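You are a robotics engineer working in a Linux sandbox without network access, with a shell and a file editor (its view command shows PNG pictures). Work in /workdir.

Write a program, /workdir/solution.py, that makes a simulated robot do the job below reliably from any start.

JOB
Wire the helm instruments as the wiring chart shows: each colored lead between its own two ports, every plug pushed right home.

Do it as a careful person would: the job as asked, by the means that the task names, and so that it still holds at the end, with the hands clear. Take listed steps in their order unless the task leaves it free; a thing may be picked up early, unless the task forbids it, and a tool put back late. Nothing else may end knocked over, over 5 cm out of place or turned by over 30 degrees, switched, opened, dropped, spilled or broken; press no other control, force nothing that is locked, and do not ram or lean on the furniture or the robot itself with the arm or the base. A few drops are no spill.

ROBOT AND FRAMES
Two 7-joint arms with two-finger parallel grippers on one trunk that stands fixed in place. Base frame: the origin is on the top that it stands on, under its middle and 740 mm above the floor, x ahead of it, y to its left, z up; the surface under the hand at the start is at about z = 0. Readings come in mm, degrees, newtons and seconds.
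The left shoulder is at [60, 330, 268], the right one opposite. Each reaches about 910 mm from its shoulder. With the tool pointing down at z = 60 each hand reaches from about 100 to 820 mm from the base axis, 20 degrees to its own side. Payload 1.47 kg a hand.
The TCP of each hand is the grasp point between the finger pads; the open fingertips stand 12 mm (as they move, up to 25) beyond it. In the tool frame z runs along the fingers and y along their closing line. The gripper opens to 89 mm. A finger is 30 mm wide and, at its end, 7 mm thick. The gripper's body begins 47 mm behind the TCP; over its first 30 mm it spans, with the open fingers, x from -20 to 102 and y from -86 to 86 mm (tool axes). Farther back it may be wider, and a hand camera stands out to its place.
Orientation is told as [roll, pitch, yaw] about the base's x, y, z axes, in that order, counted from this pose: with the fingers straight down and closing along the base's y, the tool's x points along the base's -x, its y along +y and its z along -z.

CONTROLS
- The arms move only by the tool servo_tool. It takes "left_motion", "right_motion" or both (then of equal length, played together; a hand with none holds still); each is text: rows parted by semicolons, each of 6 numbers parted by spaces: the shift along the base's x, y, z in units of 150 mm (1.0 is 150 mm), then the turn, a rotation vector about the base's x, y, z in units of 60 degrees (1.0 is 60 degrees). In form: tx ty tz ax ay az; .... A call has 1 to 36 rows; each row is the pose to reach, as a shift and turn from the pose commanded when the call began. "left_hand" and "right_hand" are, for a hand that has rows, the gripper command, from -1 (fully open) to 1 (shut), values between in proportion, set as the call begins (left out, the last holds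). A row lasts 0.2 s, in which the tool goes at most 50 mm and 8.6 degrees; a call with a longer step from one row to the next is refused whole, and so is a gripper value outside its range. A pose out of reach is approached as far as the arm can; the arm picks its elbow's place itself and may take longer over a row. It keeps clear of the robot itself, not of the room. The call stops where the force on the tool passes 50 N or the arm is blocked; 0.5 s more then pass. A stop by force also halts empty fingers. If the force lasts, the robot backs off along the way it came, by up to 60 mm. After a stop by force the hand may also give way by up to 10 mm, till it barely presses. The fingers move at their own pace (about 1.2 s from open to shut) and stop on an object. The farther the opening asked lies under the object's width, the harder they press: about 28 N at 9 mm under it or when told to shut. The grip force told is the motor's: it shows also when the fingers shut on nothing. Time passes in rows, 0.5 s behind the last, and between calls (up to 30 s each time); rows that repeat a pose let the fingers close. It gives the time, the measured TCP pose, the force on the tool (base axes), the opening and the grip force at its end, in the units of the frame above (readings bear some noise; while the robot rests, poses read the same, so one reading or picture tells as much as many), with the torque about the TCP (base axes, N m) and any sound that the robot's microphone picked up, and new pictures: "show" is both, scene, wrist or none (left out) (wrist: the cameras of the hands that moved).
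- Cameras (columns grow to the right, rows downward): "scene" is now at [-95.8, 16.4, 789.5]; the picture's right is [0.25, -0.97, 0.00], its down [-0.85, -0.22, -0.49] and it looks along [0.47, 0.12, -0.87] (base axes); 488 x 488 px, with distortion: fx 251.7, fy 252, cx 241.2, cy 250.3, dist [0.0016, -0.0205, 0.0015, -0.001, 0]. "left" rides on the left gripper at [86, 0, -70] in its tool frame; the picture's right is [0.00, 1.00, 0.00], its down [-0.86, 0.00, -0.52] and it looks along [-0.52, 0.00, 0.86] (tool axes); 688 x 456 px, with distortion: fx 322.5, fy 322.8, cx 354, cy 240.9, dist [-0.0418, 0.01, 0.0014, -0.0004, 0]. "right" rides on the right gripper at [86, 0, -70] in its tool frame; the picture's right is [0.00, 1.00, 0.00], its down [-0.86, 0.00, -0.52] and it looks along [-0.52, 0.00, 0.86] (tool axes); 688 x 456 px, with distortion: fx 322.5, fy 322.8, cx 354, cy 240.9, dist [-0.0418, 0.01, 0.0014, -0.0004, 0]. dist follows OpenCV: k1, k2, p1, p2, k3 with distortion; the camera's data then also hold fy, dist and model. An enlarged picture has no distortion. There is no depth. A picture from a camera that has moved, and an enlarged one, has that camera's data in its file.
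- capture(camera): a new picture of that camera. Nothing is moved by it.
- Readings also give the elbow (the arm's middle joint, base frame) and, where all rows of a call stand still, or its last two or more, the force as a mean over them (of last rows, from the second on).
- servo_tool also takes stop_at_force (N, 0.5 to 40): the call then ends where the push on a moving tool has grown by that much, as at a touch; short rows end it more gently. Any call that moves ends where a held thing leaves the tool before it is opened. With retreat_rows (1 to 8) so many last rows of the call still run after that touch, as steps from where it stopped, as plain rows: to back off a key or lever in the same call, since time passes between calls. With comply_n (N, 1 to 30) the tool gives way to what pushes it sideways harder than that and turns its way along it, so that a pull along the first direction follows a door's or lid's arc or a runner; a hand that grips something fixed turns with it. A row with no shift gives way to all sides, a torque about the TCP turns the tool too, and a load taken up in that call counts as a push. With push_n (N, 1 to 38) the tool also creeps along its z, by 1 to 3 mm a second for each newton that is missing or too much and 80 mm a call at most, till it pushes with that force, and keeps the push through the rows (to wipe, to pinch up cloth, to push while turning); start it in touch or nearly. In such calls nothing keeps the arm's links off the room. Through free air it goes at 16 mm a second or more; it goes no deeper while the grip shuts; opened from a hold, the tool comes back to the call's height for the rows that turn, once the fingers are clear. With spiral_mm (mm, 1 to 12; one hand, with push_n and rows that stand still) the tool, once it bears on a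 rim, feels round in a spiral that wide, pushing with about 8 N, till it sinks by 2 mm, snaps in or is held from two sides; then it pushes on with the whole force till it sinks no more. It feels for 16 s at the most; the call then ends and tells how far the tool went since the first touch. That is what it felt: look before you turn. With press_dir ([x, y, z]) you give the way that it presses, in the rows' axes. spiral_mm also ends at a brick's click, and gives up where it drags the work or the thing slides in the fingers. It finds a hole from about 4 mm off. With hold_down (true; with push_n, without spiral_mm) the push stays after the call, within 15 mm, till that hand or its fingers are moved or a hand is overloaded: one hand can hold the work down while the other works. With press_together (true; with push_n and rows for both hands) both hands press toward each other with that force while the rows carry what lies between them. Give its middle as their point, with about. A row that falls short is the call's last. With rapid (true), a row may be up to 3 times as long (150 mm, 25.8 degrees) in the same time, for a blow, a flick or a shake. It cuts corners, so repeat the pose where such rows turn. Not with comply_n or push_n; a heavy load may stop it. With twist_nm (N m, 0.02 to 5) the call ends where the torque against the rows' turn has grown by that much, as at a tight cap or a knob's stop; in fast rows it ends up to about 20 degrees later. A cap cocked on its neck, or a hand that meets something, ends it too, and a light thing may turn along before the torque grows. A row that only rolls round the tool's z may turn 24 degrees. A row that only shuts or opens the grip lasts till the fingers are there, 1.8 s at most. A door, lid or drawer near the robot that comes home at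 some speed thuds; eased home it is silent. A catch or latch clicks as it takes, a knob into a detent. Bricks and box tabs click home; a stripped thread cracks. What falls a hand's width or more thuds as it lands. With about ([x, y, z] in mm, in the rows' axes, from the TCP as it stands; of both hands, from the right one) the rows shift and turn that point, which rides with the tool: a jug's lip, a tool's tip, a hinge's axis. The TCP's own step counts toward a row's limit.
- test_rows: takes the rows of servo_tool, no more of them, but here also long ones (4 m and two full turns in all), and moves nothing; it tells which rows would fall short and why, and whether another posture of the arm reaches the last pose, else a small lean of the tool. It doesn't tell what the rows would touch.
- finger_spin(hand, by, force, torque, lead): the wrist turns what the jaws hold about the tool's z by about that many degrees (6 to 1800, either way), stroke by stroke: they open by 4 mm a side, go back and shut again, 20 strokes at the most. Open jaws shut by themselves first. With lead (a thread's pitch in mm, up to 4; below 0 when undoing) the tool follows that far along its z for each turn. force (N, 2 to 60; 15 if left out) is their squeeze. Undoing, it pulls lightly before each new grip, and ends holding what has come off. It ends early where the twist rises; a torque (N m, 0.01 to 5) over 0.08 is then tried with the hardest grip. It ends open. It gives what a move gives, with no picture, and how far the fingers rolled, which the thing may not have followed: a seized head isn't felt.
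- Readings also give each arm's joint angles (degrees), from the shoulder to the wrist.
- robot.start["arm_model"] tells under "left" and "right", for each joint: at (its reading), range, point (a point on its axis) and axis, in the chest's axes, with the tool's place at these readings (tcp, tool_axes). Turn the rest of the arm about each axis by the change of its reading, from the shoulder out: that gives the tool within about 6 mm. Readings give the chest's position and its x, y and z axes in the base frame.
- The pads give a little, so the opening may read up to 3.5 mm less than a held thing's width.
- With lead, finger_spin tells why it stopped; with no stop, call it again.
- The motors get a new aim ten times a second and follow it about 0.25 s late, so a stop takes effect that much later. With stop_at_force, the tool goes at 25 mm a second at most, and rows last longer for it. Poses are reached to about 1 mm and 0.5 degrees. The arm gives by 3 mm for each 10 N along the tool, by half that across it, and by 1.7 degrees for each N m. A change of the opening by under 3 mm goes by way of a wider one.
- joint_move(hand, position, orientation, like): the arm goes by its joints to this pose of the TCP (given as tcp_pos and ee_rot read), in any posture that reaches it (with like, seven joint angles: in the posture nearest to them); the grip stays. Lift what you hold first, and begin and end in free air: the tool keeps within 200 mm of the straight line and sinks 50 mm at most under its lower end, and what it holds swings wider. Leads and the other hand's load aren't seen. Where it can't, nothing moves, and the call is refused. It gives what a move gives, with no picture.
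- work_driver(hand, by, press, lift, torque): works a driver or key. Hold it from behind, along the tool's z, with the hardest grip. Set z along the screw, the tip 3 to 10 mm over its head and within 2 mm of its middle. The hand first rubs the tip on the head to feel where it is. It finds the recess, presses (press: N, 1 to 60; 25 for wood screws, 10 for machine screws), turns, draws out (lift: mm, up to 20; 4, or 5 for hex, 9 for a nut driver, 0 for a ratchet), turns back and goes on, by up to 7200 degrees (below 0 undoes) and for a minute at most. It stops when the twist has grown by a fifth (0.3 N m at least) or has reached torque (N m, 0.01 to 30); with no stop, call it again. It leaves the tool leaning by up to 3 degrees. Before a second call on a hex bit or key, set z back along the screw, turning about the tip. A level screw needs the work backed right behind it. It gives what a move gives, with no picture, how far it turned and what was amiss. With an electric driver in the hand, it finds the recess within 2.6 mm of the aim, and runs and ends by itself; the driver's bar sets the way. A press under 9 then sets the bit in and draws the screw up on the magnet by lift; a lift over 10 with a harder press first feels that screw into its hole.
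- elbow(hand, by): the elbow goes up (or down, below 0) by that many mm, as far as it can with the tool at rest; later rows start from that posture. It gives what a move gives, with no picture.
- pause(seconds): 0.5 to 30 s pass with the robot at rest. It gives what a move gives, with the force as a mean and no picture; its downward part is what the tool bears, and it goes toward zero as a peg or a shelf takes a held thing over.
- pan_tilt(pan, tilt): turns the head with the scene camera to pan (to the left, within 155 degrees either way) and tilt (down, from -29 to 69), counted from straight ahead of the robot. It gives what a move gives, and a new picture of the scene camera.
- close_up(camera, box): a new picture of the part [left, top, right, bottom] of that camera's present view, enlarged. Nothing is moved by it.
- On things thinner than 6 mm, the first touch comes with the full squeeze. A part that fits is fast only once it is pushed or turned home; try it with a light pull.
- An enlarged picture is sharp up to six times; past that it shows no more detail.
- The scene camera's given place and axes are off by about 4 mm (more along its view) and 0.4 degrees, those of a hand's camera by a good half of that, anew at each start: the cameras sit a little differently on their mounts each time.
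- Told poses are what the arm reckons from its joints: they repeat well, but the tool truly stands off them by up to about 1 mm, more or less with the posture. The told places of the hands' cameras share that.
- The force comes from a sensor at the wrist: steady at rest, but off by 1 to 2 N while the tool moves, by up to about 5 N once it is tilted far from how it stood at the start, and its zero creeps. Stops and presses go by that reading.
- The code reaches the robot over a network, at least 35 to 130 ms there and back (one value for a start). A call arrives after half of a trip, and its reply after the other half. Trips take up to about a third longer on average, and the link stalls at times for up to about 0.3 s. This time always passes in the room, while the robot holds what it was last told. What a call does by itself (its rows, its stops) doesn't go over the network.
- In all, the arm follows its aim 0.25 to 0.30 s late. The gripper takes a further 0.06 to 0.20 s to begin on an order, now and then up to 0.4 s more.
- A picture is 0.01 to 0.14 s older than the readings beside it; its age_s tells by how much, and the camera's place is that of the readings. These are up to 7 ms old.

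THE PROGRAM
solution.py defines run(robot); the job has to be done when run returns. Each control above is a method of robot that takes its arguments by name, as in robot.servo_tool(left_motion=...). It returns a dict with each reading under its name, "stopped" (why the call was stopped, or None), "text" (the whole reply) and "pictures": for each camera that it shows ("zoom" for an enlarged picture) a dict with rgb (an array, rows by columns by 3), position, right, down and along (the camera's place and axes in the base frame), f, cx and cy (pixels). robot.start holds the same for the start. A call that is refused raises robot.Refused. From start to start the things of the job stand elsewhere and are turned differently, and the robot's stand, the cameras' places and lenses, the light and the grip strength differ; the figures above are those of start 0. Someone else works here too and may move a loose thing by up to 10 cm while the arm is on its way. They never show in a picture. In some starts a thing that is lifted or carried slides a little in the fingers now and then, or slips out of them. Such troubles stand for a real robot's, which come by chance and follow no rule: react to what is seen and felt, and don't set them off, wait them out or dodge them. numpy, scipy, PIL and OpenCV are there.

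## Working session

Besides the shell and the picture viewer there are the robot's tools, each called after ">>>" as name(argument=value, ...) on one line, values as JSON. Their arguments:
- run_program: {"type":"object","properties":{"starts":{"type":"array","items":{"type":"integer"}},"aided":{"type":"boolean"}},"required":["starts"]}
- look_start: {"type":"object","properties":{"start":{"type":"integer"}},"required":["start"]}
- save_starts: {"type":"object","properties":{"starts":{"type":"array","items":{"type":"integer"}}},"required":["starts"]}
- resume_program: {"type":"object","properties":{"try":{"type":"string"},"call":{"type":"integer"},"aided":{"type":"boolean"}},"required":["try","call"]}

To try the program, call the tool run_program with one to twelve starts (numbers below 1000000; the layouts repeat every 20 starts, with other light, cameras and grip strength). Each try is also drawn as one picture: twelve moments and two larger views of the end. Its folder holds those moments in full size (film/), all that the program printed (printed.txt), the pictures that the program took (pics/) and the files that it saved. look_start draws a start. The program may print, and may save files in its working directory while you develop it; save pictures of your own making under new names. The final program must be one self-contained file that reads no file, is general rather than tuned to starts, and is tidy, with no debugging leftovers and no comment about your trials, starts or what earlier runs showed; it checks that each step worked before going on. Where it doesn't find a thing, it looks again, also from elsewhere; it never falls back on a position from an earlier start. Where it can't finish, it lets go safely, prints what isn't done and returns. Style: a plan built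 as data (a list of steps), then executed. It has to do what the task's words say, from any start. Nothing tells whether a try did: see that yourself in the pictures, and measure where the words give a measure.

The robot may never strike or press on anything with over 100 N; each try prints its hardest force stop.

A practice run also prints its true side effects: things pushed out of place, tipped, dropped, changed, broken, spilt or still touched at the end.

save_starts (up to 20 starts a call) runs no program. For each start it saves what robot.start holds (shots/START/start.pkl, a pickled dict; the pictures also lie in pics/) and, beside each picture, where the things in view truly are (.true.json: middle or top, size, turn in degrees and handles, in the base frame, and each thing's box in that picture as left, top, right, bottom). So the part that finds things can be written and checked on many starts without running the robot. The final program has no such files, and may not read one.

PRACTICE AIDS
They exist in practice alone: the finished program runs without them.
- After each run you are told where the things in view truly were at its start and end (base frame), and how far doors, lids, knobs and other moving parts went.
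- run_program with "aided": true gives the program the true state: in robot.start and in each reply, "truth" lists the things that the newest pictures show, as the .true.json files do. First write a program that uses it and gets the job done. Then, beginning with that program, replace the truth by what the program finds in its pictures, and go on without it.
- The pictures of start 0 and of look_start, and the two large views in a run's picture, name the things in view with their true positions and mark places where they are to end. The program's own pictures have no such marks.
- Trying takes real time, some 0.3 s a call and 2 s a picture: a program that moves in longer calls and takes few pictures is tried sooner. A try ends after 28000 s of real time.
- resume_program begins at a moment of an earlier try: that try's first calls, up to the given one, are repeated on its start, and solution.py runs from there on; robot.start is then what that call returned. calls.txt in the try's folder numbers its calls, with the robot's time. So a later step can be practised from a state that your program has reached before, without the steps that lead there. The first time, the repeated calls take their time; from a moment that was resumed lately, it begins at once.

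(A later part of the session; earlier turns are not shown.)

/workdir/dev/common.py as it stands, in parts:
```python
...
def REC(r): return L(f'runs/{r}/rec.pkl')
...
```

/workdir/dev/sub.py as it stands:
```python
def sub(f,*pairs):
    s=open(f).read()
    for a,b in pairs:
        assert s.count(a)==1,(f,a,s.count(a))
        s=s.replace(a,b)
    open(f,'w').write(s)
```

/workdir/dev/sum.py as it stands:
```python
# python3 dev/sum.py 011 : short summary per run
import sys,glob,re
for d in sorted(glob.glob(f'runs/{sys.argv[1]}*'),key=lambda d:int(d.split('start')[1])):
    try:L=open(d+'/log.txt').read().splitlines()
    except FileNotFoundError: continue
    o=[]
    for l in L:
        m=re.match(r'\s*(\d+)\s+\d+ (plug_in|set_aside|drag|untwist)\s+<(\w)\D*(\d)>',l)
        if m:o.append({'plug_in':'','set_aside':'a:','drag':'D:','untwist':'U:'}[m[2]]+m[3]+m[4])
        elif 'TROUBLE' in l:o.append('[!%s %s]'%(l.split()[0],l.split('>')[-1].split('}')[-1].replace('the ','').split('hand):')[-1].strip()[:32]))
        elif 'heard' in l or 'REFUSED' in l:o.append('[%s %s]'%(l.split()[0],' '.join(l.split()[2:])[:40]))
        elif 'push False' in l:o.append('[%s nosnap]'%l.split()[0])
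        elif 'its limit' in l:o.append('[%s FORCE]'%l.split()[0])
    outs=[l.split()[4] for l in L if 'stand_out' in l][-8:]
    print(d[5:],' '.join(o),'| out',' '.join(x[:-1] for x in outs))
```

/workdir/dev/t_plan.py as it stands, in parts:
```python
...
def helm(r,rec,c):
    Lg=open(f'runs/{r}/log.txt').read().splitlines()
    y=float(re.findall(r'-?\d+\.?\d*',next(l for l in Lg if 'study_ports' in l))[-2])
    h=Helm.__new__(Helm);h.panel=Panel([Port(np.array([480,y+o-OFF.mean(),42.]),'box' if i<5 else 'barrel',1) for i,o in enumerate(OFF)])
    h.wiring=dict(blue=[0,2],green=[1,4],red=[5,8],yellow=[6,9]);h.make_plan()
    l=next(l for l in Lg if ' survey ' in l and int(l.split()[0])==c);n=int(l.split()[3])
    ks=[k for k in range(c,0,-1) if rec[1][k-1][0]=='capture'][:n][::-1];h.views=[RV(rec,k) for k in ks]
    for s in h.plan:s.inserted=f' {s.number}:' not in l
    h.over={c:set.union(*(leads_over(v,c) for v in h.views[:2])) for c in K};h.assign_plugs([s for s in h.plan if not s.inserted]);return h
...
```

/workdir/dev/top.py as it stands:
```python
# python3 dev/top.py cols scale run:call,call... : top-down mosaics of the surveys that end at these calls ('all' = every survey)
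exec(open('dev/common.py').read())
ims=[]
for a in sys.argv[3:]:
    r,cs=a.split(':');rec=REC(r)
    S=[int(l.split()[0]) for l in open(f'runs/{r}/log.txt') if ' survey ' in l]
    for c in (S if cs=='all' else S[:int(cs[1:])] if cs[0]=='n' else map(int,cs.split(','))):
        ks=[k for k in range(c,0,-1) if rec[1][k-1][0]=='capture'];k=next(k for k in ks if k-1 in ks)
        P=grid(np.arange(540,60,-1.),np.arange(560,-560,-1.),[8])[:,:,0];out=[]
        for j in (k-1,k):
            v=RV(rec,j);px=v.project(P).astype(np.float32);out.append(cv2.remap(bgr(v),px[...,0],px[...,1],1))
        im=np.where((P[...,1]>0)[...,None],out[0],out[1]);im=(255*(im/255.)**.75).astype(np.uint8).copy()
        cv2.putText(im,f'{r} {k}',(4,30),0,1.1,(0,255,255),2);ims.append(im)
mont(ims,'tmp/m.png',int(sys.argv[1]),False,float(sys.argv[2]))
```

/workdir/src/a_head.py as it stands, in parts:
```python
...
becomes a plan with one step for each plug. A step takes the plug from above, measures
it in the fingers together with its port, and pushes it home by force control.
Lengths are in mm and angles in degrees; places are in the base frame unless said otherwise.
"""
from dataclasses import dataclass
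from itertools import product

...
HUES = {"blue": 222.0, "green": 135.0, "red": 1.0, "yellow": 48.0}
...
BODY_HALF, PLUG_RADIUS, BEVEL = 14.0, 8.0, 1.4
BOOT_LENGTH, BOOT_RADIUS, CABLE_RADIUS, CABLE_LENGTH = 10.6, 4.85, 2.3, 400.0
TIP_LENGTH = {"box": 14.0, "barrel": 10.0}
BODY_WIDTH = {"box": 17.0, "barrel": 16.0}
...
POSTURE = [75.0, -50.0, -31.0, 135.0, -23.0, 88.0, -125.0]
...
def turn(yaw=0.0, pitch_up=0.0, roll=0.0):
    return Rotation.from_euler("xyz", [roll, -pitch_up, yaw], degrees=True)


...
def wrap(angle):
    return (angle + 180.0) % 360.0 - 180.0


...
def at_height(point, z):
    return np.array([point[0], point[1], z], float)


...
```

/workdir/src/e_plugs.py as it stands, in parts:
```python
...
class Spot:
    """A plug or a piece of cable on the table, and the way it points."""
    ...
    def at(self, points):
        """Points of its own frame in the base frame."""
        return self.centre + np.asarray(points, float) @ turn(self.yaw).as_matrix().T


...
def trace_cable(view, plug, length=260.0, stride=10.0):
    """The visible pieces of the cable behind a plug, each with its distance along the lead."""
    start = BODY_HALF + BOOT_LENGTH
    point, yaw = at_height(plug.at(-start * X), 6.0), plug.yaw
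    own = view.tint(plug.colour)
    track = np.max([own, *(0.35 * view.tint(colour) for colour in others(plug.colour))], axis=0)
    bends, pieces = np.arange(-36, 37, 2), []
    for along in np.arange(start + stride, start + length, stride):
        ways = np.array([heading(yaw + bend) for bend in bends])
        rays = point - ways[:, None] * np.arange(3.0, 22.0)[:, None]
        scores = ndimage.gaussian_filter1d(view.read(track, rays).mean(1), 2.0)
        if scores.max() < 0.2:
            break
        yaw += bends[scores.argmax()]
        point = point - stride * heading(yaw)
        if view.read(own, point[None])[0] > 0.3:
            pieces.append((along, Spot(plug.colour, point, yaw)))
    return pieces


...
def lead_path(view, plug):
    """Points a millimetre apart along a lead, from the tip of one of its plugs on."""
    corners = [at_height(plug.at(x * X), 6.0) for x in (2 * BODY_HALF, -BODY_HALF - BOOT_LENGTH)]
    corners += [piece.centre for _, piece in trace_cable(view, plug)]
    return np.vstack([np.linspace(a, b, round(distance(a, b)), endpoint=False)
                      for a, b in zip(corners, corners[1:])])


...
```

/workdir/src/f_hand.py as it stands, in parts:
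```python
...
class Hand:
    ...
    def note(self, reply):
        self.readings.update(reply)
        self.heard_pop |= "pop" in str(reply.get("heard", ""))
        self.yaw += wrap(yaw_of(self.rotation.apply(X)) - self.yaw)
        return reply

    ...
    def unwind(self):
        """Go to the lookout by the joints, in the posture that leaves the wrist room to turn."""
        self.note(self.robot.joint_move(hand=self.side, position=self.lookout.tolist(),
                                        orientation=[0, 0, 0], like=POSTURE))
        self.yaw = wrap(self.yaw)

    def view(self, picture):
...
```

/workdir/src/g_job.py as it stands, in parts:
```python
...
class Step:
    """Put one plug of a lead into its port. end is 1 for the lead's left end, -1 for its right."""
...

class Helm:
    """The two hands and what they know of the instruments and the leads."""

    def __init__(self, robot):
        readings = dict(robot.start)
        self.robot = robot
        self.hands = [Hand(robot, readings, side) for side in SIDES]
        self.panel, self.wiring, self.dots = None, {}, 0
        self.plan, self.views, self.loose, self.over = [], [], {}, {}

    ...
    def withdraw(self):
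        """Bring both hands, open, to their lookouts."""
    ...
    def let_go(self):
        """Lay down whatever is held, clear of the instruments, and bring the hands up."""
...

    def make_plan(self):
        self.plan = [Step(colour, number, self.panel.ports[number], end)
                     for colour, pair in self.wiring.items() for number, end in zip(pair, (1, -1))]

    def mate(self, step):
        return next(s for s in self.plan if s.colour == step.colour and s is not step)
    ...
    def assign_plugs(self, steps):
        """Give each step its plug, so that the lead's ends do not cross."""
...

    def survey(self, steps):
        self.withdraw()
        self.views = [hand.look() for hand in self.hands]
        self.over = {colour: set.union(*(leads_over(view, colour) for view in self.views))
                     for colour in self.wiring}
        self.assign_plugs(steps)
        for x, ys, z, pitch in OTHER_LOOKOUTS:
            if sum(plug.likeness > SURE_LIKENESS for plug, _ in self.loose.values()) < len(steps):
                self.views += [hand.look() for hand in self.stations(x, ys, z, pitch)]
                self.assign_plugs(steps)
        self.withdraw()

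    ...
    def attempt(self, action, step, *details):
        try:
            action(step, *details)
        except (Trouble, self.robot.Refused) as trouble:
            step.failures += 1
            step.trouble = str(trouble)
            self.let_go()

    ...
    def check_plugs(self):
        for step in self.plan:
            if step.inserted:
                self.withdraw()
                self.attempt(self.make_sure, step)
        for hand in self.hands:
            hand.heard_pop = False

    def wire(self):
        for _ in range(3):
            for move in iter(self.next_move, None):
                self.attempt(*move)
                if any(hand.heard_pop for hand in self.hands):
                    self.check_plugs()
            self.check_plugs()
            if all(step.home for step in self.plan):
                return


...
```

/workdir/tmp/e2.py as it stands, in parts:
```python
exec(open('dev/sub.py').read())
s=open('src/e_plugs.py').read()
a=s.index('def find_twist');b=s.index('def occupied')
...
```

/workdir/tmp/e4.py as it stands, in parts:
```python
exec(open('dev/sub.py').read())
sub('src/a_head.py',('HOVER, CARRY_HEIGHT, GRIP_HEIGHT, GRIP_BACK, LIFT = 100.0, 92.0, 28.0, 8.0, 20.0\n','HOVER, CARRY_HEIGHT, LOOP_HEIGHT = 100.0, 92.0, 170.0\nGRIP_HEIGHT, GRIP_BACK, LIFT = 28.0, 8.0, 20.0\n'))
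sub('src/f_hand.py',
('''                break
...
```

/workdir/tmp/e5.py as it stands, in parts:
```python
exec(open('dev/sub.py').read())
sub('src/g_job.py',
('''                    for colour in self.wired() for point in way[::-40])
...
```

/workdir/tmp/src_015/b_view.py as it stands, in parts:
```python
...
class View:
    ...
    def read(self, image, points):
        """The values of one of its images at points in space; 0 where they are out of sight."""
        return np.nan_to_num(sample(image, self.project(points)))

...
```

View /workdir/tmp/m.png

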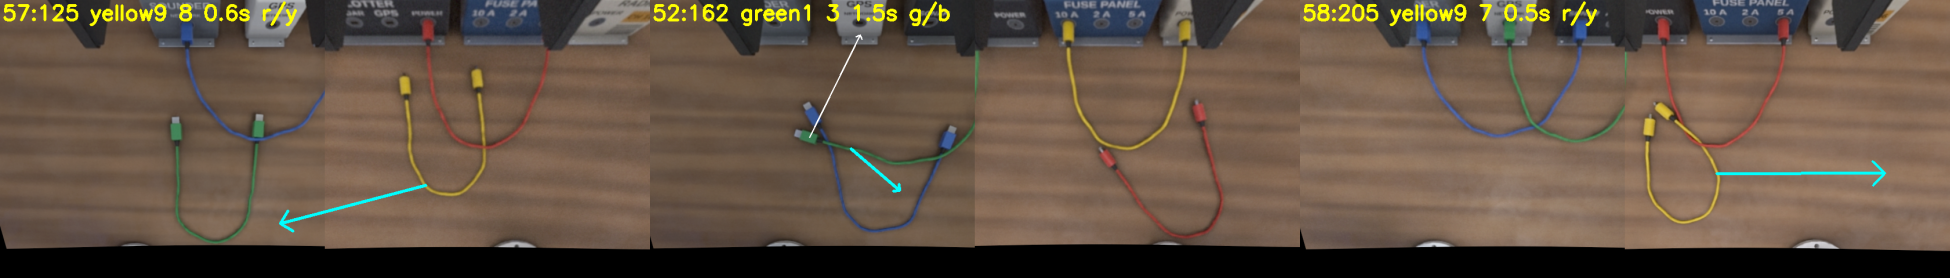

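>>> run_program(starts=[52,57,92,97,88,98,91,90,95,96,82,86])

```text
start 52: the program ran to its end; ended at 530 s after 352 calls; force stops 0; side effects: none; picture: runs/017_start52/film.png
truly, at the start (base frame, mm): blue lead middle [248.0, 137.0, 3.0]; blue plug middle [372.0, 194.0, 8.0], turned -92.0 degrees; blue plug middle [367.0, 70.0, 8.0], turned -92.0 degrees; green lead middle [272.0, 225.0, 5.0]; green plug middle [329.0, 348.0, 8.0], turned -52.0 degrees; green plug middle [405.0, 251.0, 8.0], turned -52.0 degrees; red lead middle [252.0, -397.0, 3.0]; red plug middle [309.0, -275.0, 8.0], turned -52.0 degrees; red plug middle [384.0, -374.0, 8.0], turned -52.0 degrees; yellow lead middle [219.0, -44.0, 3.0]; yellow plug middle [342.0, 10.0, 8.0], turned -94.0 degrees; yellow plug middle [334.0, -114.0, 8.0], turned -94.0 degrees
truly, at the end (base frame, mm): blue lead middle [360.0, 213.0, 21.0]; blue plug middle [467.0, 335.0, 42.0], turned -90.0 degrees; blue plug middle [467.0, 90.0, 42.0], turned -90.0 degrees; green lead middle [356.0, 90.0, 21.0]; green plug middle [466.0, 200.0, 43.0], turned -90.0 degrees; green plug middle [467.0, -20.0, 42.0], turned -90.0 degrees; red lead middle [352.0, -172.0, 21.0]; red plug middle [465.0, -80.0, 42.0], turned -90.0 degrees; red plug middle [465.0, -267.0, 42.0], turned -90.0 degrees; yellow lead middle [352.0, -253.0, 20.0]; yellow plug middle [465.0, -163.0, 42.0], turned -90.0 degrees; yellow plug middle [465.0, -345.0, 42.0], turned -90.0 degrees; wiring chart middle [681.0, 309.0, 186.0], turned -92.0 degrees
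t 530 cpu 53 troubles 0

start 57: the program ran to its end; ended at 426 s after 301 calls; force stops 0; side effects: none; picture: runs/017_start57/film.png
truly, at the start (base frame, mm): blue lead middle [234.0, -28.0, 3.0]; blue plug middle [341.0, 55.0, 8.0], turned -79.0 degrees; blue plug middle [364.0, -67.0, 8.0], turned -79.0 degrees; green lead middle [214.0, 169.0, 3.0]; green plug middle [318.0, 258.0, 8.0], turned -77.0 degrees; green plug middle [347.0, 137.0, 8.0], turned -77.0 degrees; red lead middle [278.0, -232.0, 5.0]; red plug middle [413.0, -207.0, 8.0], turned -108.0 degrees; red plug middle [371.0, -328.0, 8.0], turned -104.0 degrees; yellow lead middle [278.0, -212.0, 3.0]; yellow plug middle [391.0, -139.0, 8.0], turned -84.0 degrees; yellow plug middle [402.0, -263.0, 8.0], turned -83.0 degrees; wiring chart middle [684.0, 155.0, 186.0], turned -92.0 degrees
truly, at the end (base frame, mm): blue lead middle [360.0, 113.0, 21.0]; blue plug middle [467.0, 235.0, 42.0], turned -90.0 degrees; blue plug middle [467.0, -10.0, 42.0], turned -90.0 degrees; green lead middle [356.0, -10.0, 22.0]; green plug middle [467.0, 100.0, 43.0], turned -90.0 degrees; green plug middle [467.0, -120.0, 42.0], turned -90.0 degrees; red lead middle [352.0, -274.0, 21.0]; red plug middle [465.0, -180.0, 42.0], turned -90.0 degrees; red plug middle [465.0, -367.0, 42.0], turned -90.0 degrees; yellow lead middle [352.0, -355.0, 22.0]; yellow plug middle [465.0, -263.0, 42.0], turned -90.0 degrees; yellow plug middle [465.0, -445.0, 42.0], turned -90.0 degrees; wiring chart middle [684.0, 155.0, 186.0], turned -92.0 degrees
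t 426 cpu 39 troubles 0

start 92: the program ran to its end; ended at 553 s after 357 calls; force stops 0; side effects: none; picture: runs/017_start92/film.png
truly, at the start (base frame, mm): blue lead middle [249.0, 137.0, 3.0]; blue plug middle [372.0, 194.0, 8.0], turned -92.0 degrees; blue plug middle [367.0, 70.0, 8.0], turned -92.0 degrees; green lead middle [272.0, 224.0, 5.0]; green plug middle [329.0, 348.0, 8.0], turned -52.0 degrees; green plug middle [405.0, 250.0, 8.0], turned -52.0 degrees; red lead middle [252.0, -397.0, 3.0]; red plug middle [309.0, -275.0, 8.0], turned -52.0 degrees; red plug middle [384.0, -374.0, 8.0], turned -52.0 degrees; yellow lead middle [219.0, -44.0, 3.0]; yellow plug middle [342.0, 10.0, 8.0], turned -94.0 degrees; yellow plug middle [334.0, -114.0, 8.0], turned -94.0 degrees
truly, at the end (base frame, mm): blue lead middle [360.0, 213.0, 21.0]; blue plug middle [467.0, 335.0, 42.0], turned -90.0 degrees; blue plug middle [467.0, 90.0, 42.0], turned -90.0 degrees; green lead middle [357.0, 91.0, 20.0]; green plug middle [467.0, 200.0, 42.0], turned -90.0 degrees; green plug middle [467.0, -20.0, 42.0], turned -90.0 degrees; red lead middle [352.0, -169.0, 22.0]; red plug middle [465.0, -80.0, 42.0], turned -90.0 degrees; red plug middle [465.0, -267.0, 42.0], turned -90.0 degrees; yellow lead middle [352.0, -253.0, 20.0]; yellow plug middle [465.0, -163.0, 42.0], turned -90.0 degrees; yellow plug middle [465.0, -345.0, 42.0], turned -90.0 degrees; wiring chart middle [681.0, 308.0, 186.0], turned -92.0 degrees
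t 553 cpu 59 troubles 1

start 97: the program ran to its end; ended at 452 s after 302 calls; force stops 0; side effects: none; picture: runs/017_start97/film.png
truly, at the start (base frame, mm): blue lead middle [234.0, -29.0, 3.0]; blue plug middle [341.0, 55.0, 8.0], turned -79.0 degrees; blue plug middle [364.0, -67.0, 8.0], turned -79.0 degrees; green lead middle [214.0, 169.0, 3.0]; green plug middle [318.0, 258.0, 8.0], turned -77.0 degrees; green plug middle [347.0, 137.0, 8.0], turned -77.0 degrees; red lead middle [278.0, -232.0, 5.0]; red plug middle [412.0, -207.0, 8.0], turned -108.0 degrees; red plug middle [371.0, -328.0, 8.0], turned -104.0 degrees; yellow lead middle [278.0, -213.0, 3.0]; yellow plug middle [391.0, -139.0, 8.0], turned -84.0 degrees; yellow plug middle [402.0, -263.0, 8.0], turned -83.0 degrees; wiring chart middle [684.0, 154.0, 186.0], turned -92.0 degrees
truly, at the end (base frame, mm): blue lead middle [360.0, 113.0, 20.0]; blue plug middle [467.0, 235.0, 42.0], turned -90.0 degrees; blue plug middle [467.0, -10.0, 42.0], turned -90.0 degrees; green lead middle [356.0, -10.0, 21.0]; green plug middle [467.0, 100.0, 42.0], turned -90.0 degrees; green plug middle [467.0, -120.0, 42.0], turned -90.0 degrees; red lead middle [352.0, -274.0, 21.0]; red plug middle [465.0, -180.0, 42.0], turned -90.0 degrees; red plug middle [465.0, -367.0, 42.0], turned -90.0 degrees; yellow lead middle [352.0, -355.0, 22.0]; yellow plug middle [465.0, -263.0, 42.0], turned -90.0 degrees; yellow plug middle [465.0, -445.0, 42.0], turned -90.0 degrees; wiring chart middle [684.0, 154.0, 186.0], turned -92.0 degrees
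t 452 cpu 39 troubles 0

start 88: the program ran to its end; ended at 491 s after 327 calls; force stops 0; side effects: none; picture: runs/017_start88/film.png
truly, at the start (base frame, mm): blue lead middle [236.0, 93.0, 5.0]; blue plug middle [352.0, 164.0, 8.0], turned -86.0 degrees; blue plug middle [362.0, 40.0, 8.0], turned -85.0 degrees; green lead middle [200.0, 202.0, 3.0]; green plug middle [335.0, 226.0, 8.0], turned -107.0 degrees; green plug middle [296.0, 104.0, 8.0], turned -105.0 degrees; red lead middle [284.0, -233.0, 3.0]; red plug middle [418.0, -234.0, 8.0], turned -118.0 degrees; red plug middle [361.0, -344.0, 8.0], turned -118.0 degrees; yellow lead middle [255.0, -10.0, 5.0]; yellow plug middle [388.0, -31.0, 8.0], turned -127.0 degrees; yellow plug middle [313.0, -131.0, 8.0], turned -127.0 degrees
truly, at the end (base frame, mm): blue lead middle [360.0, 213.0, 21.0]; blue plug middle [467.0, 335.0, 42.0], turned -90.0 degrees; blue plug middle [466.0, 90.0, 43.0], turned -90.0 degrees; green lead middle [356.0, 89.0, 21.0]; green plug middle [467.0, 200.0, 42.0], turned -90.0 degrees; green plug middle [467.0, -20.0, 42.0], turned -90.0 degrees; red lead middle [352.0, -172.0, 21.0]; red plug middle [465.0, -80.0, 42.0], turned -90.0 degrees; red plug middle [465.0, -267.0, 42.0], turned -90.0 degrees; yellow lead middle [352.0, -255.0, 21.0]; yellow plug middle [465.0, -163.0, 43.0], turned -89.0 degrees; yellow plug middle [465.0, -345.0, 42.0], turned -90.0 degrees; wiring chart middle [691.0, 348.0, 186.0], turned -93.0 degrees
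t 491 cpu 49 troubles 0

start 98: the program ran to its end; ended at 409 s after 283 calls; force stops 0; side effects: none; picture: runs/017_start98/film.png
truly, at the start (base frame, mm): blue lead middle [259.0, 82.0, 3.0]; blue plug middle [346.0, 186.0, 8.0], turned -67.0 degrees; blue plug middle [395.0, 72.0, 8.0], turned -67.0 degrees; green lead middle [279.0, 325.0, 3.0]; green plug middle [384.0, 411.0, 8.0], turned -78.0 degrees; green plug middle [411.0, 289.0, 8.0], turned -78.0 degrees; red lead middle [204.0, -215.0, 4.0]; red plug middle [338.0, -221.0, 8.0], turned -119.0 degrees; red plug middle [278.0, -328.0, 8.0], turned -120.0 degrees; yellow lead middle [217.0, -110.0, 4.0]; yellow plug middle [349.0, -45.0, 8.0], turned -87.0 degrees; yellow plug middle [322.0, -173.0, 8.0], turned -85.0 degrees
truly, at the end (base frame, mm): blue lead middle [360.0, 213.0, 20.0]; blue plug middle [467.0, 335.0, 42.0], turned -90.0 degrees; blue plug middle [467.0, 90.0, 42.0], turned -90.0 degrees; green lead middle [356.0, 89.0, 21.0]; green plug middle [467.0, 200.0, 42.0], turned -90.0 degrees; green plug middle [467.0, -20.0, 42.0], turned -90.0 degrees; red lead middle [352.0, -174.0, 21.0]; red plug middle [465.0, -80.0, 42.0], turned -90.0 degrees; red plug middle [465.0, -267.0, 42.0], turned -90.0 degrees; yellow lead middle [352.0, -255.0, 22.0]; yellow plug middle [465.0, -163.0, 42.0], turned -89.0 degrees; yellow plug middle [465.0, -345.0, 42.0], turned -90.0 degrees; wiring chart middle [694.0, 295.0, 186.0], turned -87.0 degrees
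t 409 cpu 37 troubles 0

start 91: the program ran to its end; ended at 553 s after 370 calls; force stops 0; side effects: none; picture: runs/017_start91/film.png
truly, at the start (base frame, mm): blue lead middle [274.0, 7.0, 5.0]; blue plug middle [349.0, 123.0, 8.0], turned -57.0 degrees; blue plug middle [407.0, 14.0, 8.0], turned -62.0 degrees; green lead middle [267.0, 288.0, 3.0]; green plug middle [389.0, 348.0, 8.0], turned -91.0 degrees; green plug middle [388.0, 224.0, 8.0], turned -91.0 degrees; red lead middle [205.0, -229.0, 3.0]; red plug middle [339.0, -213.0, 8.0], turned -111.0 degrees; red plug middle [295.0, -329.0, 8.0], turned -111.0 degrees; yellow lead middle [250.0, -19.0, 3.0]; yellow plug middle [362.0, 62.0, 8.0], turned -76.0 degrees; yellow plug middle [374.0, -61.0, 8.0], turned -82.0 degrees
truly, at the end (base frame, mm): blue lead middle [360.0, 212.0, 21.0]; blue plug middle [467.0, 335.0, 42.0], turned -90.0 degrees; blue plug middle [467.0, 90.0, 43.0], turned -90.0 degrees; green lead middle [356.0, 90.0, 22.0]; green plug middle [467.0, 200.0, 42.0], turned -90.0 degrees; green plug middle [467.0, -20.0, 43.0], turned -90.0 degrees; red lead middle [352.0, -172.0, 21.0]; red plug middle [465.0, -80.0, 42.0], turned -90.0 degrees; red plug middle [465.0, -267.0, 42.0], turned -90.0 degrees; yellow lead middle [352.0, -255.0, 21.0]; yellow plug middle [465.0, -163.0, 42.0], turned -90.0 degrees; yellow plug middle [465.0, -345.0, 42.0], turned -90.0 degrees; wiring chart middle [676.0, 400.0, 186.0], turned -89.0 degrees
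t 553 cpu 53 troubles 0

start 90: the program ran to its end; ended at 442 s after 309 calls; force stops 0; side effects: none; picture: runs/017_start90/film.png
truly, at the start (base frame, mm): blue lead middle [230.0, 137.0, 3.0]; blue plug middle [366.0, 137.0, 8.0], turned -117.0 degrees; blue plug middle [310.0, 26.0, 8.0], turned -117.0 degrees; green lead middle [284.0, 366.0, 3.0]; green plug middle [418.0, 347.0, 8.0], turned -125.0 degrees; green plug middle [347.0, 246.0, 8.0], turned -125.0 degrees; red lead middle [266.0, -183.0, 5.0]; red plug middle [390.0, -126.0, 8.0], turned -91.0 degrees; red plug middle [382.0, -250.0, 8.0], turned -94.0 degrees; yellow lead middle [246.0, -125.0, 3.0]; yellow plug middle [370.0, -76.0, 8.0], turned -96.0 degrees; yellow plug middle [359.0, -200.0, 8.0], turned -97.0 degrees
truly, at the end (base frame, mm): blue lead middle [360.0, 213.0, 20.0]; blue plug middle [467.0, 335.0, 42.0], turned -90.0 degrees; blue plug middle [467.0, 90.0, 42.0], turned -90.0 degrees; green lead middle [356.0, 90.0, 21.0]; green plug middle [467.0, 200.0, 42.0], turned -90.0 degrees; green plug middle [467.0, -20.0, 42.0], turned -90.0 degrees; red lead middle [352.0, -172.0, 21.0]; red plug middle [465.0, -80.0, 42.0], turned -90.0 degrees; red plug middle [465.0, -267.0, 42.0], turned -90.0 degrees; yellow lead middle [352.0, -255.0, 22.0]; yellow plug middle [465.0, -163.0, 42.0], turned -90.0 degrees; yellow plug middle [465.0, -345.0, 42.0], turned -90.0 degrees; wiring chart middle [676.0, 274.0, 186.0], turned -91.0 degrees
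t 442 cpu 45 troubles 0

start 95: the program ran to its end; ended at 479 s after 327 calls; force stops 0; side effects: none; picture: runs/017_start95/film.png
truly, at the start (base frame, mm): blue lead middle [233.0, -7.0, 3.0]; blue plug middle [291.0, 104.0, 8.0], turned -59.0 degrees; blue plug middle [378.0, 12.0, 8.0], turned -58.0 degrees; green lead middle [253.0, 363.0, 3.0]; green plug middle [358.0, 449.0, 8.0], turned -78.0 degrees; green plug middle [384.0, 328.0, 8.0], turned -78.0 degrees; red lead middle [263.0, -227.0, 3.0]; red plug middle [342.0, -118.0, 8.0], turned -63.0 degrees; red plug middle [397.0, -229.0, 8.0], turned -63.0 degrees; yellow lead middle [235.0, -29.0, 5.0]; yellow plug middle [328.0, 69.0, 8.0], turned -71.0 degrees; yellow plug middle [367.0, -49.0, 8.0], turned -71.0 degrees
truly, at the end (base frame, mm): blue lead middle [360.0, 313.0, 21.0]; blue plug middle [467.0, 435.0, 42.0], turned -90.0 degrees; blue plug middle [467.0, 190.0, 42.0], turned -90.0 degrees; green lead middle [356.0, 190.0, 21.0]; green plug middle [467.0, 300.0, 42.0], turned -90.0 degrees; green plug middle [467.0, 80.0, 42.0], turned -90.0 degrees; red lead middle [352.0, -73.0, 21.0]; red plug middle [465.0, 20.0, 42.0], turned -90.0 degrees; red plug middle [465.0, -167.0, 42.0], turned -90.0 degrees; yellow lead middle [352.0, -155.0, 21.0]; yellow plug middle [465.0, -63.0, 42.0], turned -90.0 degrees; yellow plug middle [465.0, -245.0, 42.0], turned -90.0 degrees
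t 479 cpu 52 troubles 0

start 96: the program ran to its end; ended at 466 s after 307 calls; force stops 0; side effects: none; picture: runs/017_start96/film.png
truly, at the start (base frame, mm): blue lead middle [246.0, -20.0, 3.0]; blue plug middle [337.0, 82.0, 8.0], turned -72.0 degrees; blue plug middle [379.0, -35.0, 8.0], turned -68.0 degrees; green lead middle [263.0, 307.0, 3.0]; green plug middle [376.0, 383.0, 8.0], turned -83.0 degrees; green plug middle [391.0, 260.0, 8.0], turned -83.0 degrees; red lead middle [287.0, -320.0, 3.0]; red plug middle [348.0, -200.0, 8.0], turned -55.0 degrees; red plug middle [420.0, -301.0, 8.0], turned -55.0 degrees; yellow lead middle [224.0, -55.0, 5.0]; yellow plug middle [355.0, 12.0, 8.0], turned -84.0 degrees; yellow plug middle [331.0, -130.0, 8.0], turned -95.0 degrees
truly, at the end (base frame, mm): blue lead middle [360.0, 263.0, 21.0]; blue plug middle [467.0, 385.0, 42.0], turned -90.0 degrees; blue plug middle [467.0, 140.0, 42.0], turned -90.0 degrees; green lead middle [356.0, 141.0, 20.0]; green plug middle [467.0, 250.0, 42.0], turned -90.0 degrees; green plug middle [467.0, 30.0, 42.0], turned -90.0 degrees; red lead middle [352.0, -122.0, 22.0]; red plug middle [465.0, -30.0, 42.0], turned -90.0 degrees; red plug middle [465.0, -217.0, 42.0], turned -90.0 degrees; yellow lead middle [352.0, -202.0, 21.0]; yellow plug middle [465.0, -113.0, 42.0], turned -90.0 degrees; yellow plug middle [465.0, -295.0, 42.0], turned -90.0 degrees
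t 466 cpu 49 troubles 1

start 82: the program ran to its end; ended at 468 s after 331 calls; force stops 0; side effects: none; picture: runs/017_start82/film.png
truly, at the start (base frame, mm): blue lead middle [244.0, 79.0, 5.0]; blue plug middle [363.0, 145.0, 8.0], turned -87.0 degrees; blue plug middle [368.0, 21.0, 8.0], turned -88.0 degrees; green lead middle [281.0, 107.0, 3.0]; green plug middle [393.0, 181.0, 8.0], turned -85.0 degrees; green plug middle [410.0, 58.0, 8.0], turned -84.0 degrees; red lead middle [257.0, -270.0, 3.0]; red plug middle [390.0, -254.0, 8.0], turned -109.0 degrees; red plug middle [350.0, -370.0, 8.0], turned -111.0 degrees; yellow lead middle [268.0, -143.0, 3.0]; yellow plug middle [362.0, -54.0, 8.0], turned -74.0 degrees; yellow plug middle [404.0, -168.0, 8.0], turned -75.0 degrees
truly, at the end (base frame, mm): blue lead middle [360.0, 162.0, 21.0]; blue plug middle [467.0, 285.0, 42.0], turned -90.0 degrees; blue plug middle [467.0, 40.0, 43.0], turned -90.0 degrees; green lead middle [356.0, 40.0, 21.0]; green plug middle [467.0, 150.0, 42.0], turned -90.0 degrees; green plug middle [467.0, -70.0, 42.0], turned -90.0 degrees; red lead middle [352.0, -223.0, 21.0]; red plug middle [465.0, -130.0, 42.0], turned -90.0 degrees; red plug middle [465.0, -317.0, 42.0], turned -90.0 degrees; yellow lead middle [352.0, -305.0, 22.0]; yellow plug middle [465.0, -213.0, 42.0], turned -90.0 degrees; yellow plug middle [465.0, -395.0, 42.0], turned -90.0 degrees; wiring chart middle [675.0, 340.0, 186.0], turned -86.0 degrees
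t 468 cpu 50 troubles 0

start 86: the program ran to its end; ended at 493 s after 326 calls; force stops 0; side effects: none; picture: runs/017_start86/film.png
truly, at the start (base frame, mm): blue lead middle [240.0, 129.0, 3.0]; blue plug middle [333.0, 229.0, 8.0], turned -70.0 degrees; blue plug middle [375.0, 113.0, 8.0], turned -70.0 degrees; green lead middle [388.0, 216.0, 6.0]; green plug middle [477.0, 306.0, 8.0], turned -65.0 degrees; green plug middle [530.0, 193.0, 8.0], turned -65.0 degrees; red lead middle [206.0, -209.0, 3.0]; red plug middle [342.0, -189.0, 8.0], turned -105.0 degrees; red plug middle [298.0, -304.0, 8.0], turned -110.0 degrees; yellow lead middle [272.0, -84.0, 3.0]; yellow plug middle [371.0, 3.0, 8.0], turned -80.0 degrees; yellow plug middle [403.0, -117.0, 8.0], turned -74.0 degrees
truly, at the end (base frame, mm): blue lead middle [360.0, 263.0, 21.0]; blue plug middle [467.0, 385.0, 42.0], turned -90.0 degrees; blue plug middle [467.0, 140.0, 42.0], turned -90.0 degrees; green lead middle [358.0, 150.0, 20.0]; green plug middle [467.0, 250.0, 43.0], turned -90.0 degrees; green plug middle [467.0, 30.0, 42.0], turned -90.0 degrees; red lead middle [352.0, -122.0, 21.0]; red plug middle [465.0, -30.0, 42.0], turned -90.0 degrees; red plug middle [465.0, -217.0, 42.0], turned -90.0 degrees; yellow lead middle [352.0, -205.0, 21.0]; yellow plug middle [465.0, -113.0, 42.0], turned -90.0 degrees; yellow plug middle [465.0, -295.0, 42.0], turned -90.0 degrees
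t 493 cpu 50 troubles 0
```

```bash
cd /workdir && python3 dev/sum.py 017; python3 dev/drags.py 017
```

```text
017_start52 U:b0 a:r5 a:r8 y9 y6 r5 r8 a:b2 g4 a:b2 D:b2 a:b0 g1 b0 b2 | out -0.1 -0.2 0.2 0.0 -0.2 -0.2 0.1 -0.1
017_start57 a:g4 b0 b2 a:y9 r5 r8 y9 y6 g4 D:g4 g4 g1 | out -0.1 -0.1 -0.0 -0.0 -0.0 -0.1 -0.2 0.0
017_start82 a:y9 r5 r8 y9 y6 a:g1 a:g4 a:g1 b0 a:g4 D:g4 b2 g4 g1 | out -0.0 -0.3 -0.0 -0.1 -0.2 -0.2 -0.2 -0.2
017_start86 a:r5 y9 y6 r5 r8 a:b2 a:b0 D:b0 g4 a:g4 D:g4 g4 g1 [233 nosnap] b0 b2 | out -0.2 -0.1 -0.1 -0.0 -0.1 -0.1 -0.1 -0.1
017_start88 U:b2 a:r5 a:r8 y9 y6 a:g1 b0 b2 r5 r8 g4 g1 D:g1 g1 | out -0.0 0.0 0.1 -0.1 -0.0 0.0 -0.3 0.0
017_start90 a:g4 a:g1 b0 b2 g4 g1 a:y6 a:y9 r5 r8 y9 y6 | out -0.0 -0.0 0.0 -0.0 -0.0 -0.1 -0.2 -0.0
017_start91 a:y9 r5 r8 a:g4 a:g1 b0 b2 D:b2 a:y6 b2 y9 y6 g4 D:g4 g4 g1 | out -0.0 0.0 0.0 -0.1 -0.0 0.1 -0.2 0.3
017_start92 U:b0 a:r5 a:r8 y9 y6 r5 r8 [!157 plug does not sit right in finge] r8 a:b2 g4 g1 b0 b2 D:b2 b2 | out -0.0 -0.1 0.2 0.0 0.1 -0.0 0.0 0.1
017_start95 a:r5 a:r8 y9 y6 a:b2 r5 r8 a:g4 a:g1 b0 b2 g4 g1 | out -0.1 -0.2 -0.0 -0.1 -0.1 0.1 -0.3 0.0
017_start96 a:r5 a:r8 y9 y6 a:b0 g4 [!127 plug does not sit right in finge] g1 g4 b0 b2 r5 r8 | out -0.2 0.1 0.0 -0.1 -0.1 -0.1 -0.2 -0.0
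017_start97 a:g4 b0 b2 a:y9 r5 r8 y9 y6 g4 D:g4 g4 g1 | out -0.0 -0.0 0.0 -0.0 0.0 -0.0 -0.1 0.0
017_start98 U:y9 a:g4 b0 b2 a:y9 r5 r8 y9 y6 g4 g1 | out -0.0 -0.1 0.0 -0.0 -0.2 -0.3 -0.3 -0.1
017 52 b2@226 109/110 55°
017 57 g4@214 50/50 -1°
017 82 g4@225 80/80 23°
017 86 b0@169 110/110 40° | g4@185 80/80 27°
017 88 g1@267 80/80 62°
017 91 b2@163 109/110 -56° | g4@285 110/110 66°
017 92 b2@297 170/170 -96°
017 97 g4@215 50/50 -2°
```

```bash
cd /workdir && rm -rf tmp/src_017; cp -r src tmp/src_017; grep -h -B3 'does not sit' runs/017_start9[26]/log.txt | cut -c1-150; grep -h fit_held runs/017*/log.txt | sed 's/[][()]/ /g' | awk '{print int($7)}' | sort -n | uniq -c | paste -sd' '; grep -h fit_held runs/016*/log.txt | sed 's/[][()]/ /g' | awk '{print int($7)}' | sort -n | uniq -c | paste -sd' '; S(){ grep ' survey ' runs/$1/log.txt | sed -n "$2p" | awk '{print $1}' | paste -sd,; }; python3 dev/top.py 4 0.44 017_start52:$(S 017_start52 9,14) 017_start86:$(S 017_start86 6,11) 017_start91:$(S 017_start91 6,13)
```

```text
149   220   refind_plug r(341,-373/-60) 8.0
153   228   pick [  7.6  -0.  -20.2   0. ] gaps [88.3, 15.6]
157   235   fit_held ([  6.4   0.4 -24.2  26.3] 0.69) exp [  7.6  -0.  -20.2   0. ]
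157   235 TROUBLE plug_in  <red8> the plug does not sit right in the fingers
--
119   175   refind_plug g(391,260/7) 8.0
123   183   pick [  8.5   0.  -19.7   0. ] gaps [17.1, 88.5]
127   189   fit_held ([  6.9   0.5 -21.   14.3] 0.54) exp [  8.5   0.  -19.7   0. ]
127   189 TROUBLE plug_in  <green4> the plug does not sit right in the fingers
      2 -4       2 -2      29 0      48 1      13 2       1 3       2 4       1 14       1 26
      2 -5       2 -3       2 -2       1 -1      38 0      38 1       8 2       3 3       1 4       1 5       2 18
```

View /workdir/tmp/m.png

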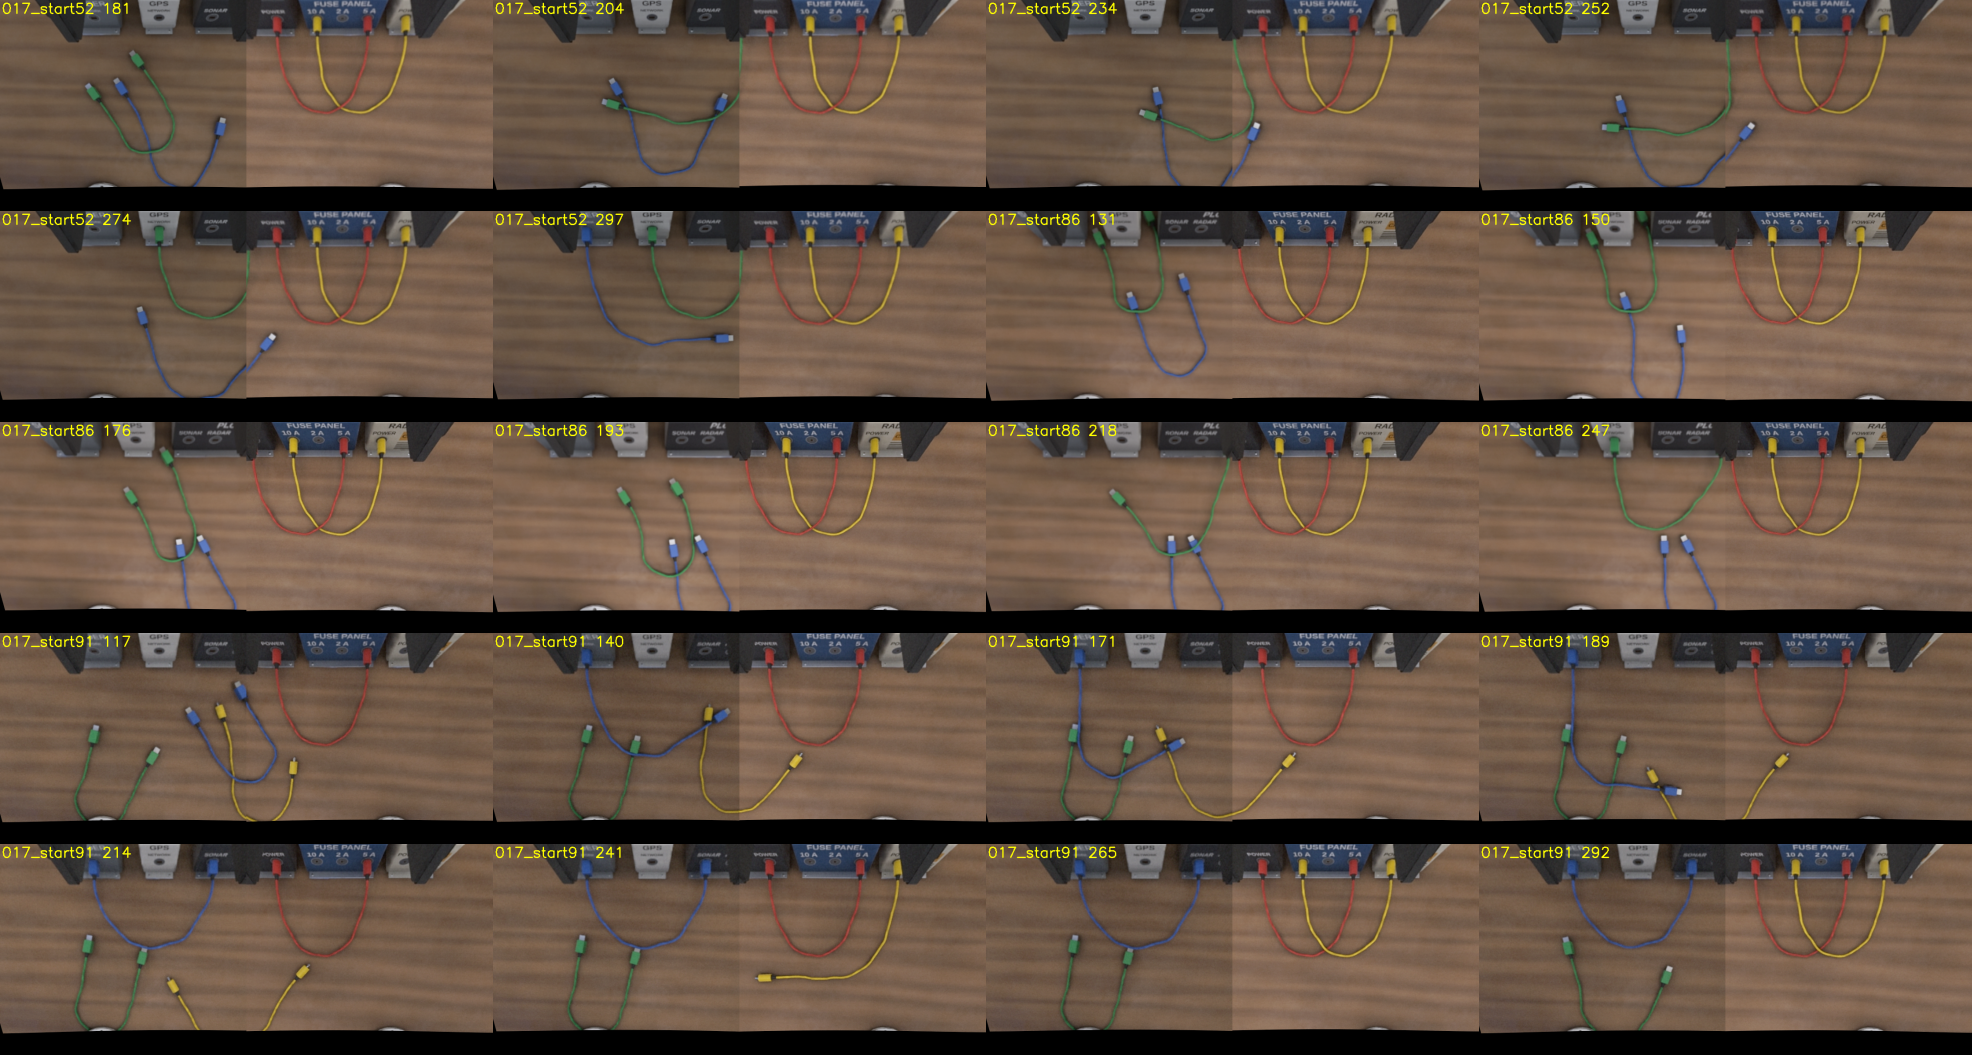

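```bash
cd /workdir && cat > tmp/e6.py <<'E'
exec(open('dev/sub.py').read())
sub('src/g_job.py',
('''    def survey(self, steps):
''','''    def follow_lead(self, step):
        """Find a plug that does not show by following the cable from the lead's other end."""
        mate, found = self.mate(step), []
        if mate.inserted:
            seated = mate.port.centre - BODY_HALF * self.panel.inward
            start = Spot(step.colour, seated, self.panel.yaw)
        elif mate in self.loose:
            start, _ = self.loose[mate]
        else:
            return
        for view in self.views:
            along, end = ([(0.0, None)] + trace_cable(view, start, CABLE_LENGTH))[-1]
            if along > 0.8 * CABLE_LENGTH:
                centre = at_height(end.at(-(BODY_HALF + BOOT_LENGTH) * X), PLUG_RADIUS)
                found.append((-along, (Spot(step.colour, centre, wrap(end.yaw + 180.0)), view)))
        if found:
            self.loose[step] = min(found, key=first)[1]

    def survey(self, steps):
'''),
('''                self.assign_plugs(steps)
        self.withdraw()
''','''                self.assign_plugs(steps)
        for step in steps:
            if step not in self.loose:
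                self.follow_lead(step)
        self.withdraw()
'''))
sub('src/e_plugs.py',('''    point, yaw = at_height(plug.at(-start * X), 6.0), plug.yaw
''','''    sight = plug.at(-start * X) - view.origin
    point, yaw = view.origin + sight * (CABLE_HEIGHT - view.origin[2]) / sight[2], plug.yaw
'''),('at_height(plug.at(x * X), 6.0)','at_height(plug.at(x * X), CABLE_HEIGHT)'))
sub('src/a_head.py',('BOOT_LENGTH, BOOT_RADIUS, CABLE_RADIUS, CABLE_LENGTH = 10.6, 4.85, 2.3, 400.0\n','BOOT_LENGTH, BOOT_RADIUS = 10.6, 4.85\nCABLE_LENGTH, CABLE_RADIUS, CABLE_HEIGHT = 400.0, 2.3, 6.0\n'))
E
python3 tmp/e6.py; cat > tmp/x.py <<'E'
import sys;sys.argv=['x']
__name__='x'
exec(open('dev/t_plan.py').read())
r='015_start58';h=helm(r,REC(r),418);s=[s for s in h.plan if s.number==8][0];s.inserted=False;h.follow_lead(s);print(h.loose[s][0] if s in h.loose else None)
for r in ['017_start91','017_start86']:
    rec=REC(r);E={True:[],False:[]}
    for c in [int(l.split()[0]) for l in open(f'runs/{r}/log.txt') if ' survey ' in l]:
        h=helm(r,rec,c)
        for s in list(h.loose):
            keep=h.loose.pop(s);h.follow_lead(s);p=keep[0]
            if s in h.loose:
                q=h.loose[s][0];d=turn(-p.yaw).apply(q.centre-p.centre);E[h.mate(s).inserted].append('%d,%d,%d'%(d[0],d[1],wrap(q.yaw-p.yaw)))
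            else:E[h.mate(s).inserted].append('-')
            h.loose[s]=keep
    for k in E:print(r,k,' '.join(E[k][:60:1 if k else 3]))
E
python3 tmp/x.py
```

```text
Spot(colour='red', centre=array([ 284.7, -241.2,    8. ]), yaw=np.float64(-86.0), likeness=0.0)
017_start91 True -33,1,-2 -40,-3,-1 -30,0,0 -33,0,1 -36,-1,1 -38,-1,2
017_start91 False -13,-1,1 -17,0,0 -15,-3,3 -13,-2,5 -15,0,0 - -15,0,2 - -19,3,-6 - -10,0,-5 - - - -15,-2,-2 - - - - -
017_start86 True -32,0,-3 -34,0,0 -44,0,-6 -36,-1,3
017_start86 False -17,0,0 -11,-4,-10 -16,-2,0 -13,0,3 - -17,-5,-2 -19,-2,-4 - -17,-1,-3 - -19,-1,-3 -13,-2,3 - -13,-3,-10 -13,-1,-1 - - -
```

```bash
cd /workdir && grep -c -E 'TROUBLE.*held thing' runs/0*/log.txt | grep -v ':0' | sed 's/runs.//;s/.log.txt//' | paste -sd' '; grep -c -E 'TROUBLE.*(no longer|on nothing)' runs/0*/log.txt | grep -v ':0' | sed 's/runs.//;s/.log.txt//'| paste -sd' '; cat > tmp/e7.py <<'E'
exec(open('dev/sub.py').read())
sub('src/a_head.py',('from dataclasses import dataclass\n','from contextlib import suppress\nfrom dataclasses import dataclass\n'),
('''it in the fingers together with its port, and pushes it home by force control.
''','''it in the fingers together with its port, pushes it home by force control and looks
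whether it is flush. Leads that lie on top go first; twisted leads are untwisted, and
plugs that would end up under a wired lead are moved aside beforehand.
'''))
sub('src/f_hand.py',('''        self.note(self.robot.joint_move(hand=self.side, position=self.lookout.tolist(),
                                        orientation=[0, 0, 0], like=POSTURE))
        self.yaw = wrap(self.yaw)
''','''        with suppress(self.robot.Refused):
            self.note(self.robot.joint_move(hand=self.side, position=self.lookout.tolist(),
                                            orientation=[0, 0, 0], like=POSTURE))
            self.yaw = wrap(self.yaw)
'''))
sub('src/g_job.py',('trace_cable(view, start, CABLE_LENGTH))','trace_cable(view, start, CABLE_LENGTH + 20.0))'),
('''    def make_plan(self):
        self.plan = [Step(colour, number, self.panel.ports[number], end)
                     for colour, pair in self.wiring.items() for number, end in zip(pair, (1, -1))]

''',''),
('''class Helm:
''','''def make_plan(wiring, ports):
    """One step for each end of each lead on the chart."""
    return [Step(colour, number, ports[number], end)
            for colour, pair in wiring.items() for number, end in zip(pair, (1, -1))]


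class Helm:
'''))
s=open('src/g_job.py').read()
s=s[:s.index('    def wire(self)')]+'''    def execute(self, plan):
        """Do the steps, the easiest first, till every plug has been seen to be home."""
        self.plan = plan
        for _ in range(3):
            for move in iter(self.next_move, None):
                self.attempt(*move)
                if any(hand.heard_pop for hand in self.hands):
                    self.check_plugs()
            self.check_plugs()
            if all(step.home for step in plan):
                break
        self.withdraw()


def run(robot):
    helm, plan = Helm(robot), []
    try:
        for preparation in (helm.get_ready, helm.calibrate, helm.study_chart, helm.study_ports):
            preparation()
        plan = make_plan(helm.wiring, helm.panel.ports)
        helm.execute(plan)
    except (Trouble, robot.Refused) as trouble:
        print(f"Stopped: {trouble}")
        with suppress(Trouble, robot.Refused):
            helm.let_go()
    for colour in HUES.keys() - {step.colour for step in plan}:
        print(f"Not done: the {colour} lead (its ports are not known)")
    for step in plan:
        if not step.home:
            print(f"Not done: {step} ({step.trouble})")
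'''
open('src/g_job.py','w').write(s)
sub('dev/t_plan.py',('h.make_plan()','h.plan=make_plan(h.wiring,h.panel.ports)'))
E
python3 tmp/e7.py && dev/build.sh final; awk 'length>100{print FILENAME":"FNR": "$0}' src/*.py
```

```text
009_start7:1 016_start58:2
009_start5:2 009_start7:9 013_start11:6 013_start16:7
1414 solution.py
src/b_view.py:106:     """The best of some fits that come in order of likelihood; a nearly perfect one ends the search."""
src/d_chart.py:26:     rows = np.polyval(np.polyfit(joined[:, 1], joined[:, 0], 1), columns) + np.arange(-5, 1)[:, None]
src/e_plugs.py:82:     centres = places[(ndimage.uniform_filter(top, 7) > 0.55) & (ndimage.uniform_filter(top, 25) < 0.55)]
src/e_plugs.py:102:             if abs(wrap(other.yaw - plug.yaw)) < 25.0 and distance(other.centre, plug.centre) < 35.0]
src/e_plugs.py:112:         fit_body(view, plug.colour, kind, pose, [0, 0, rise, flat.yaw, pitch], [3, 3, 10, 5, 8], 3.0)
src/e_plugs.py:123:         fit_body(view, colour, kind, pose, expected + [0, 0, -lower, pitch], [1.5, 1.0, 2.0, 4.0], 3.0,
src/e_plugs.py:143:         fit_body(view, colour, port.kind, pose, [out, 0, 0, skew, 0], [5, 1, 3, 2, 1], 2.0, held=True)
src/e_plugs.py:184:     corners = [at_height(plug.at(x * X), CABLE_HEIGHT) for x in (2 * BODY_HALF, -BODY_HALF - BOOT_LENGTH)]
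src/e_plugs.py:249:     return occupied(views, HUES, plug.at(grid(np.arange(-22, 10, 2), np.r_[-beside, beside], heights)))
src/f_hand.py:68:             count = 1 + int(max(distance(goal[:3], here[:3]) / pace, distance(goal[3:], here[3:]) / 6.5))
src/f_hand.py:70:             stopped = self.servo(**self.rows((p[:3], *p[3:]) for p in way[:24]), **options)["stopped"]
src/g_job.py:69:         """A hand that can carry from a grip to a goal with one of these pairs of yaws, and its yaw."""
src/g_job.py:272:         """Whether a lead still seems to pass over a plug when it is seen from both sides as well."""
src/g_job.py:341:             cost += 6.0 * (other is not step and apart < 50.0) + 8.0 * (other is mate and apart < 70.0)
src/g_job.py:357:         way = np.linspace(plug.at(axis), place.at(axis), 2 * int(distance(plug.centre, place.centre)))
src/g_job.py:361:         """The best place to lay a step's plug, pointing at the instruments; None if all are poor."""
src/g_job.py:521:             hand.place(port.centre - 4.0 * panel.inward - turn(panel.yaw, pitch).apply(tip), panel.yaw, pitch)
```

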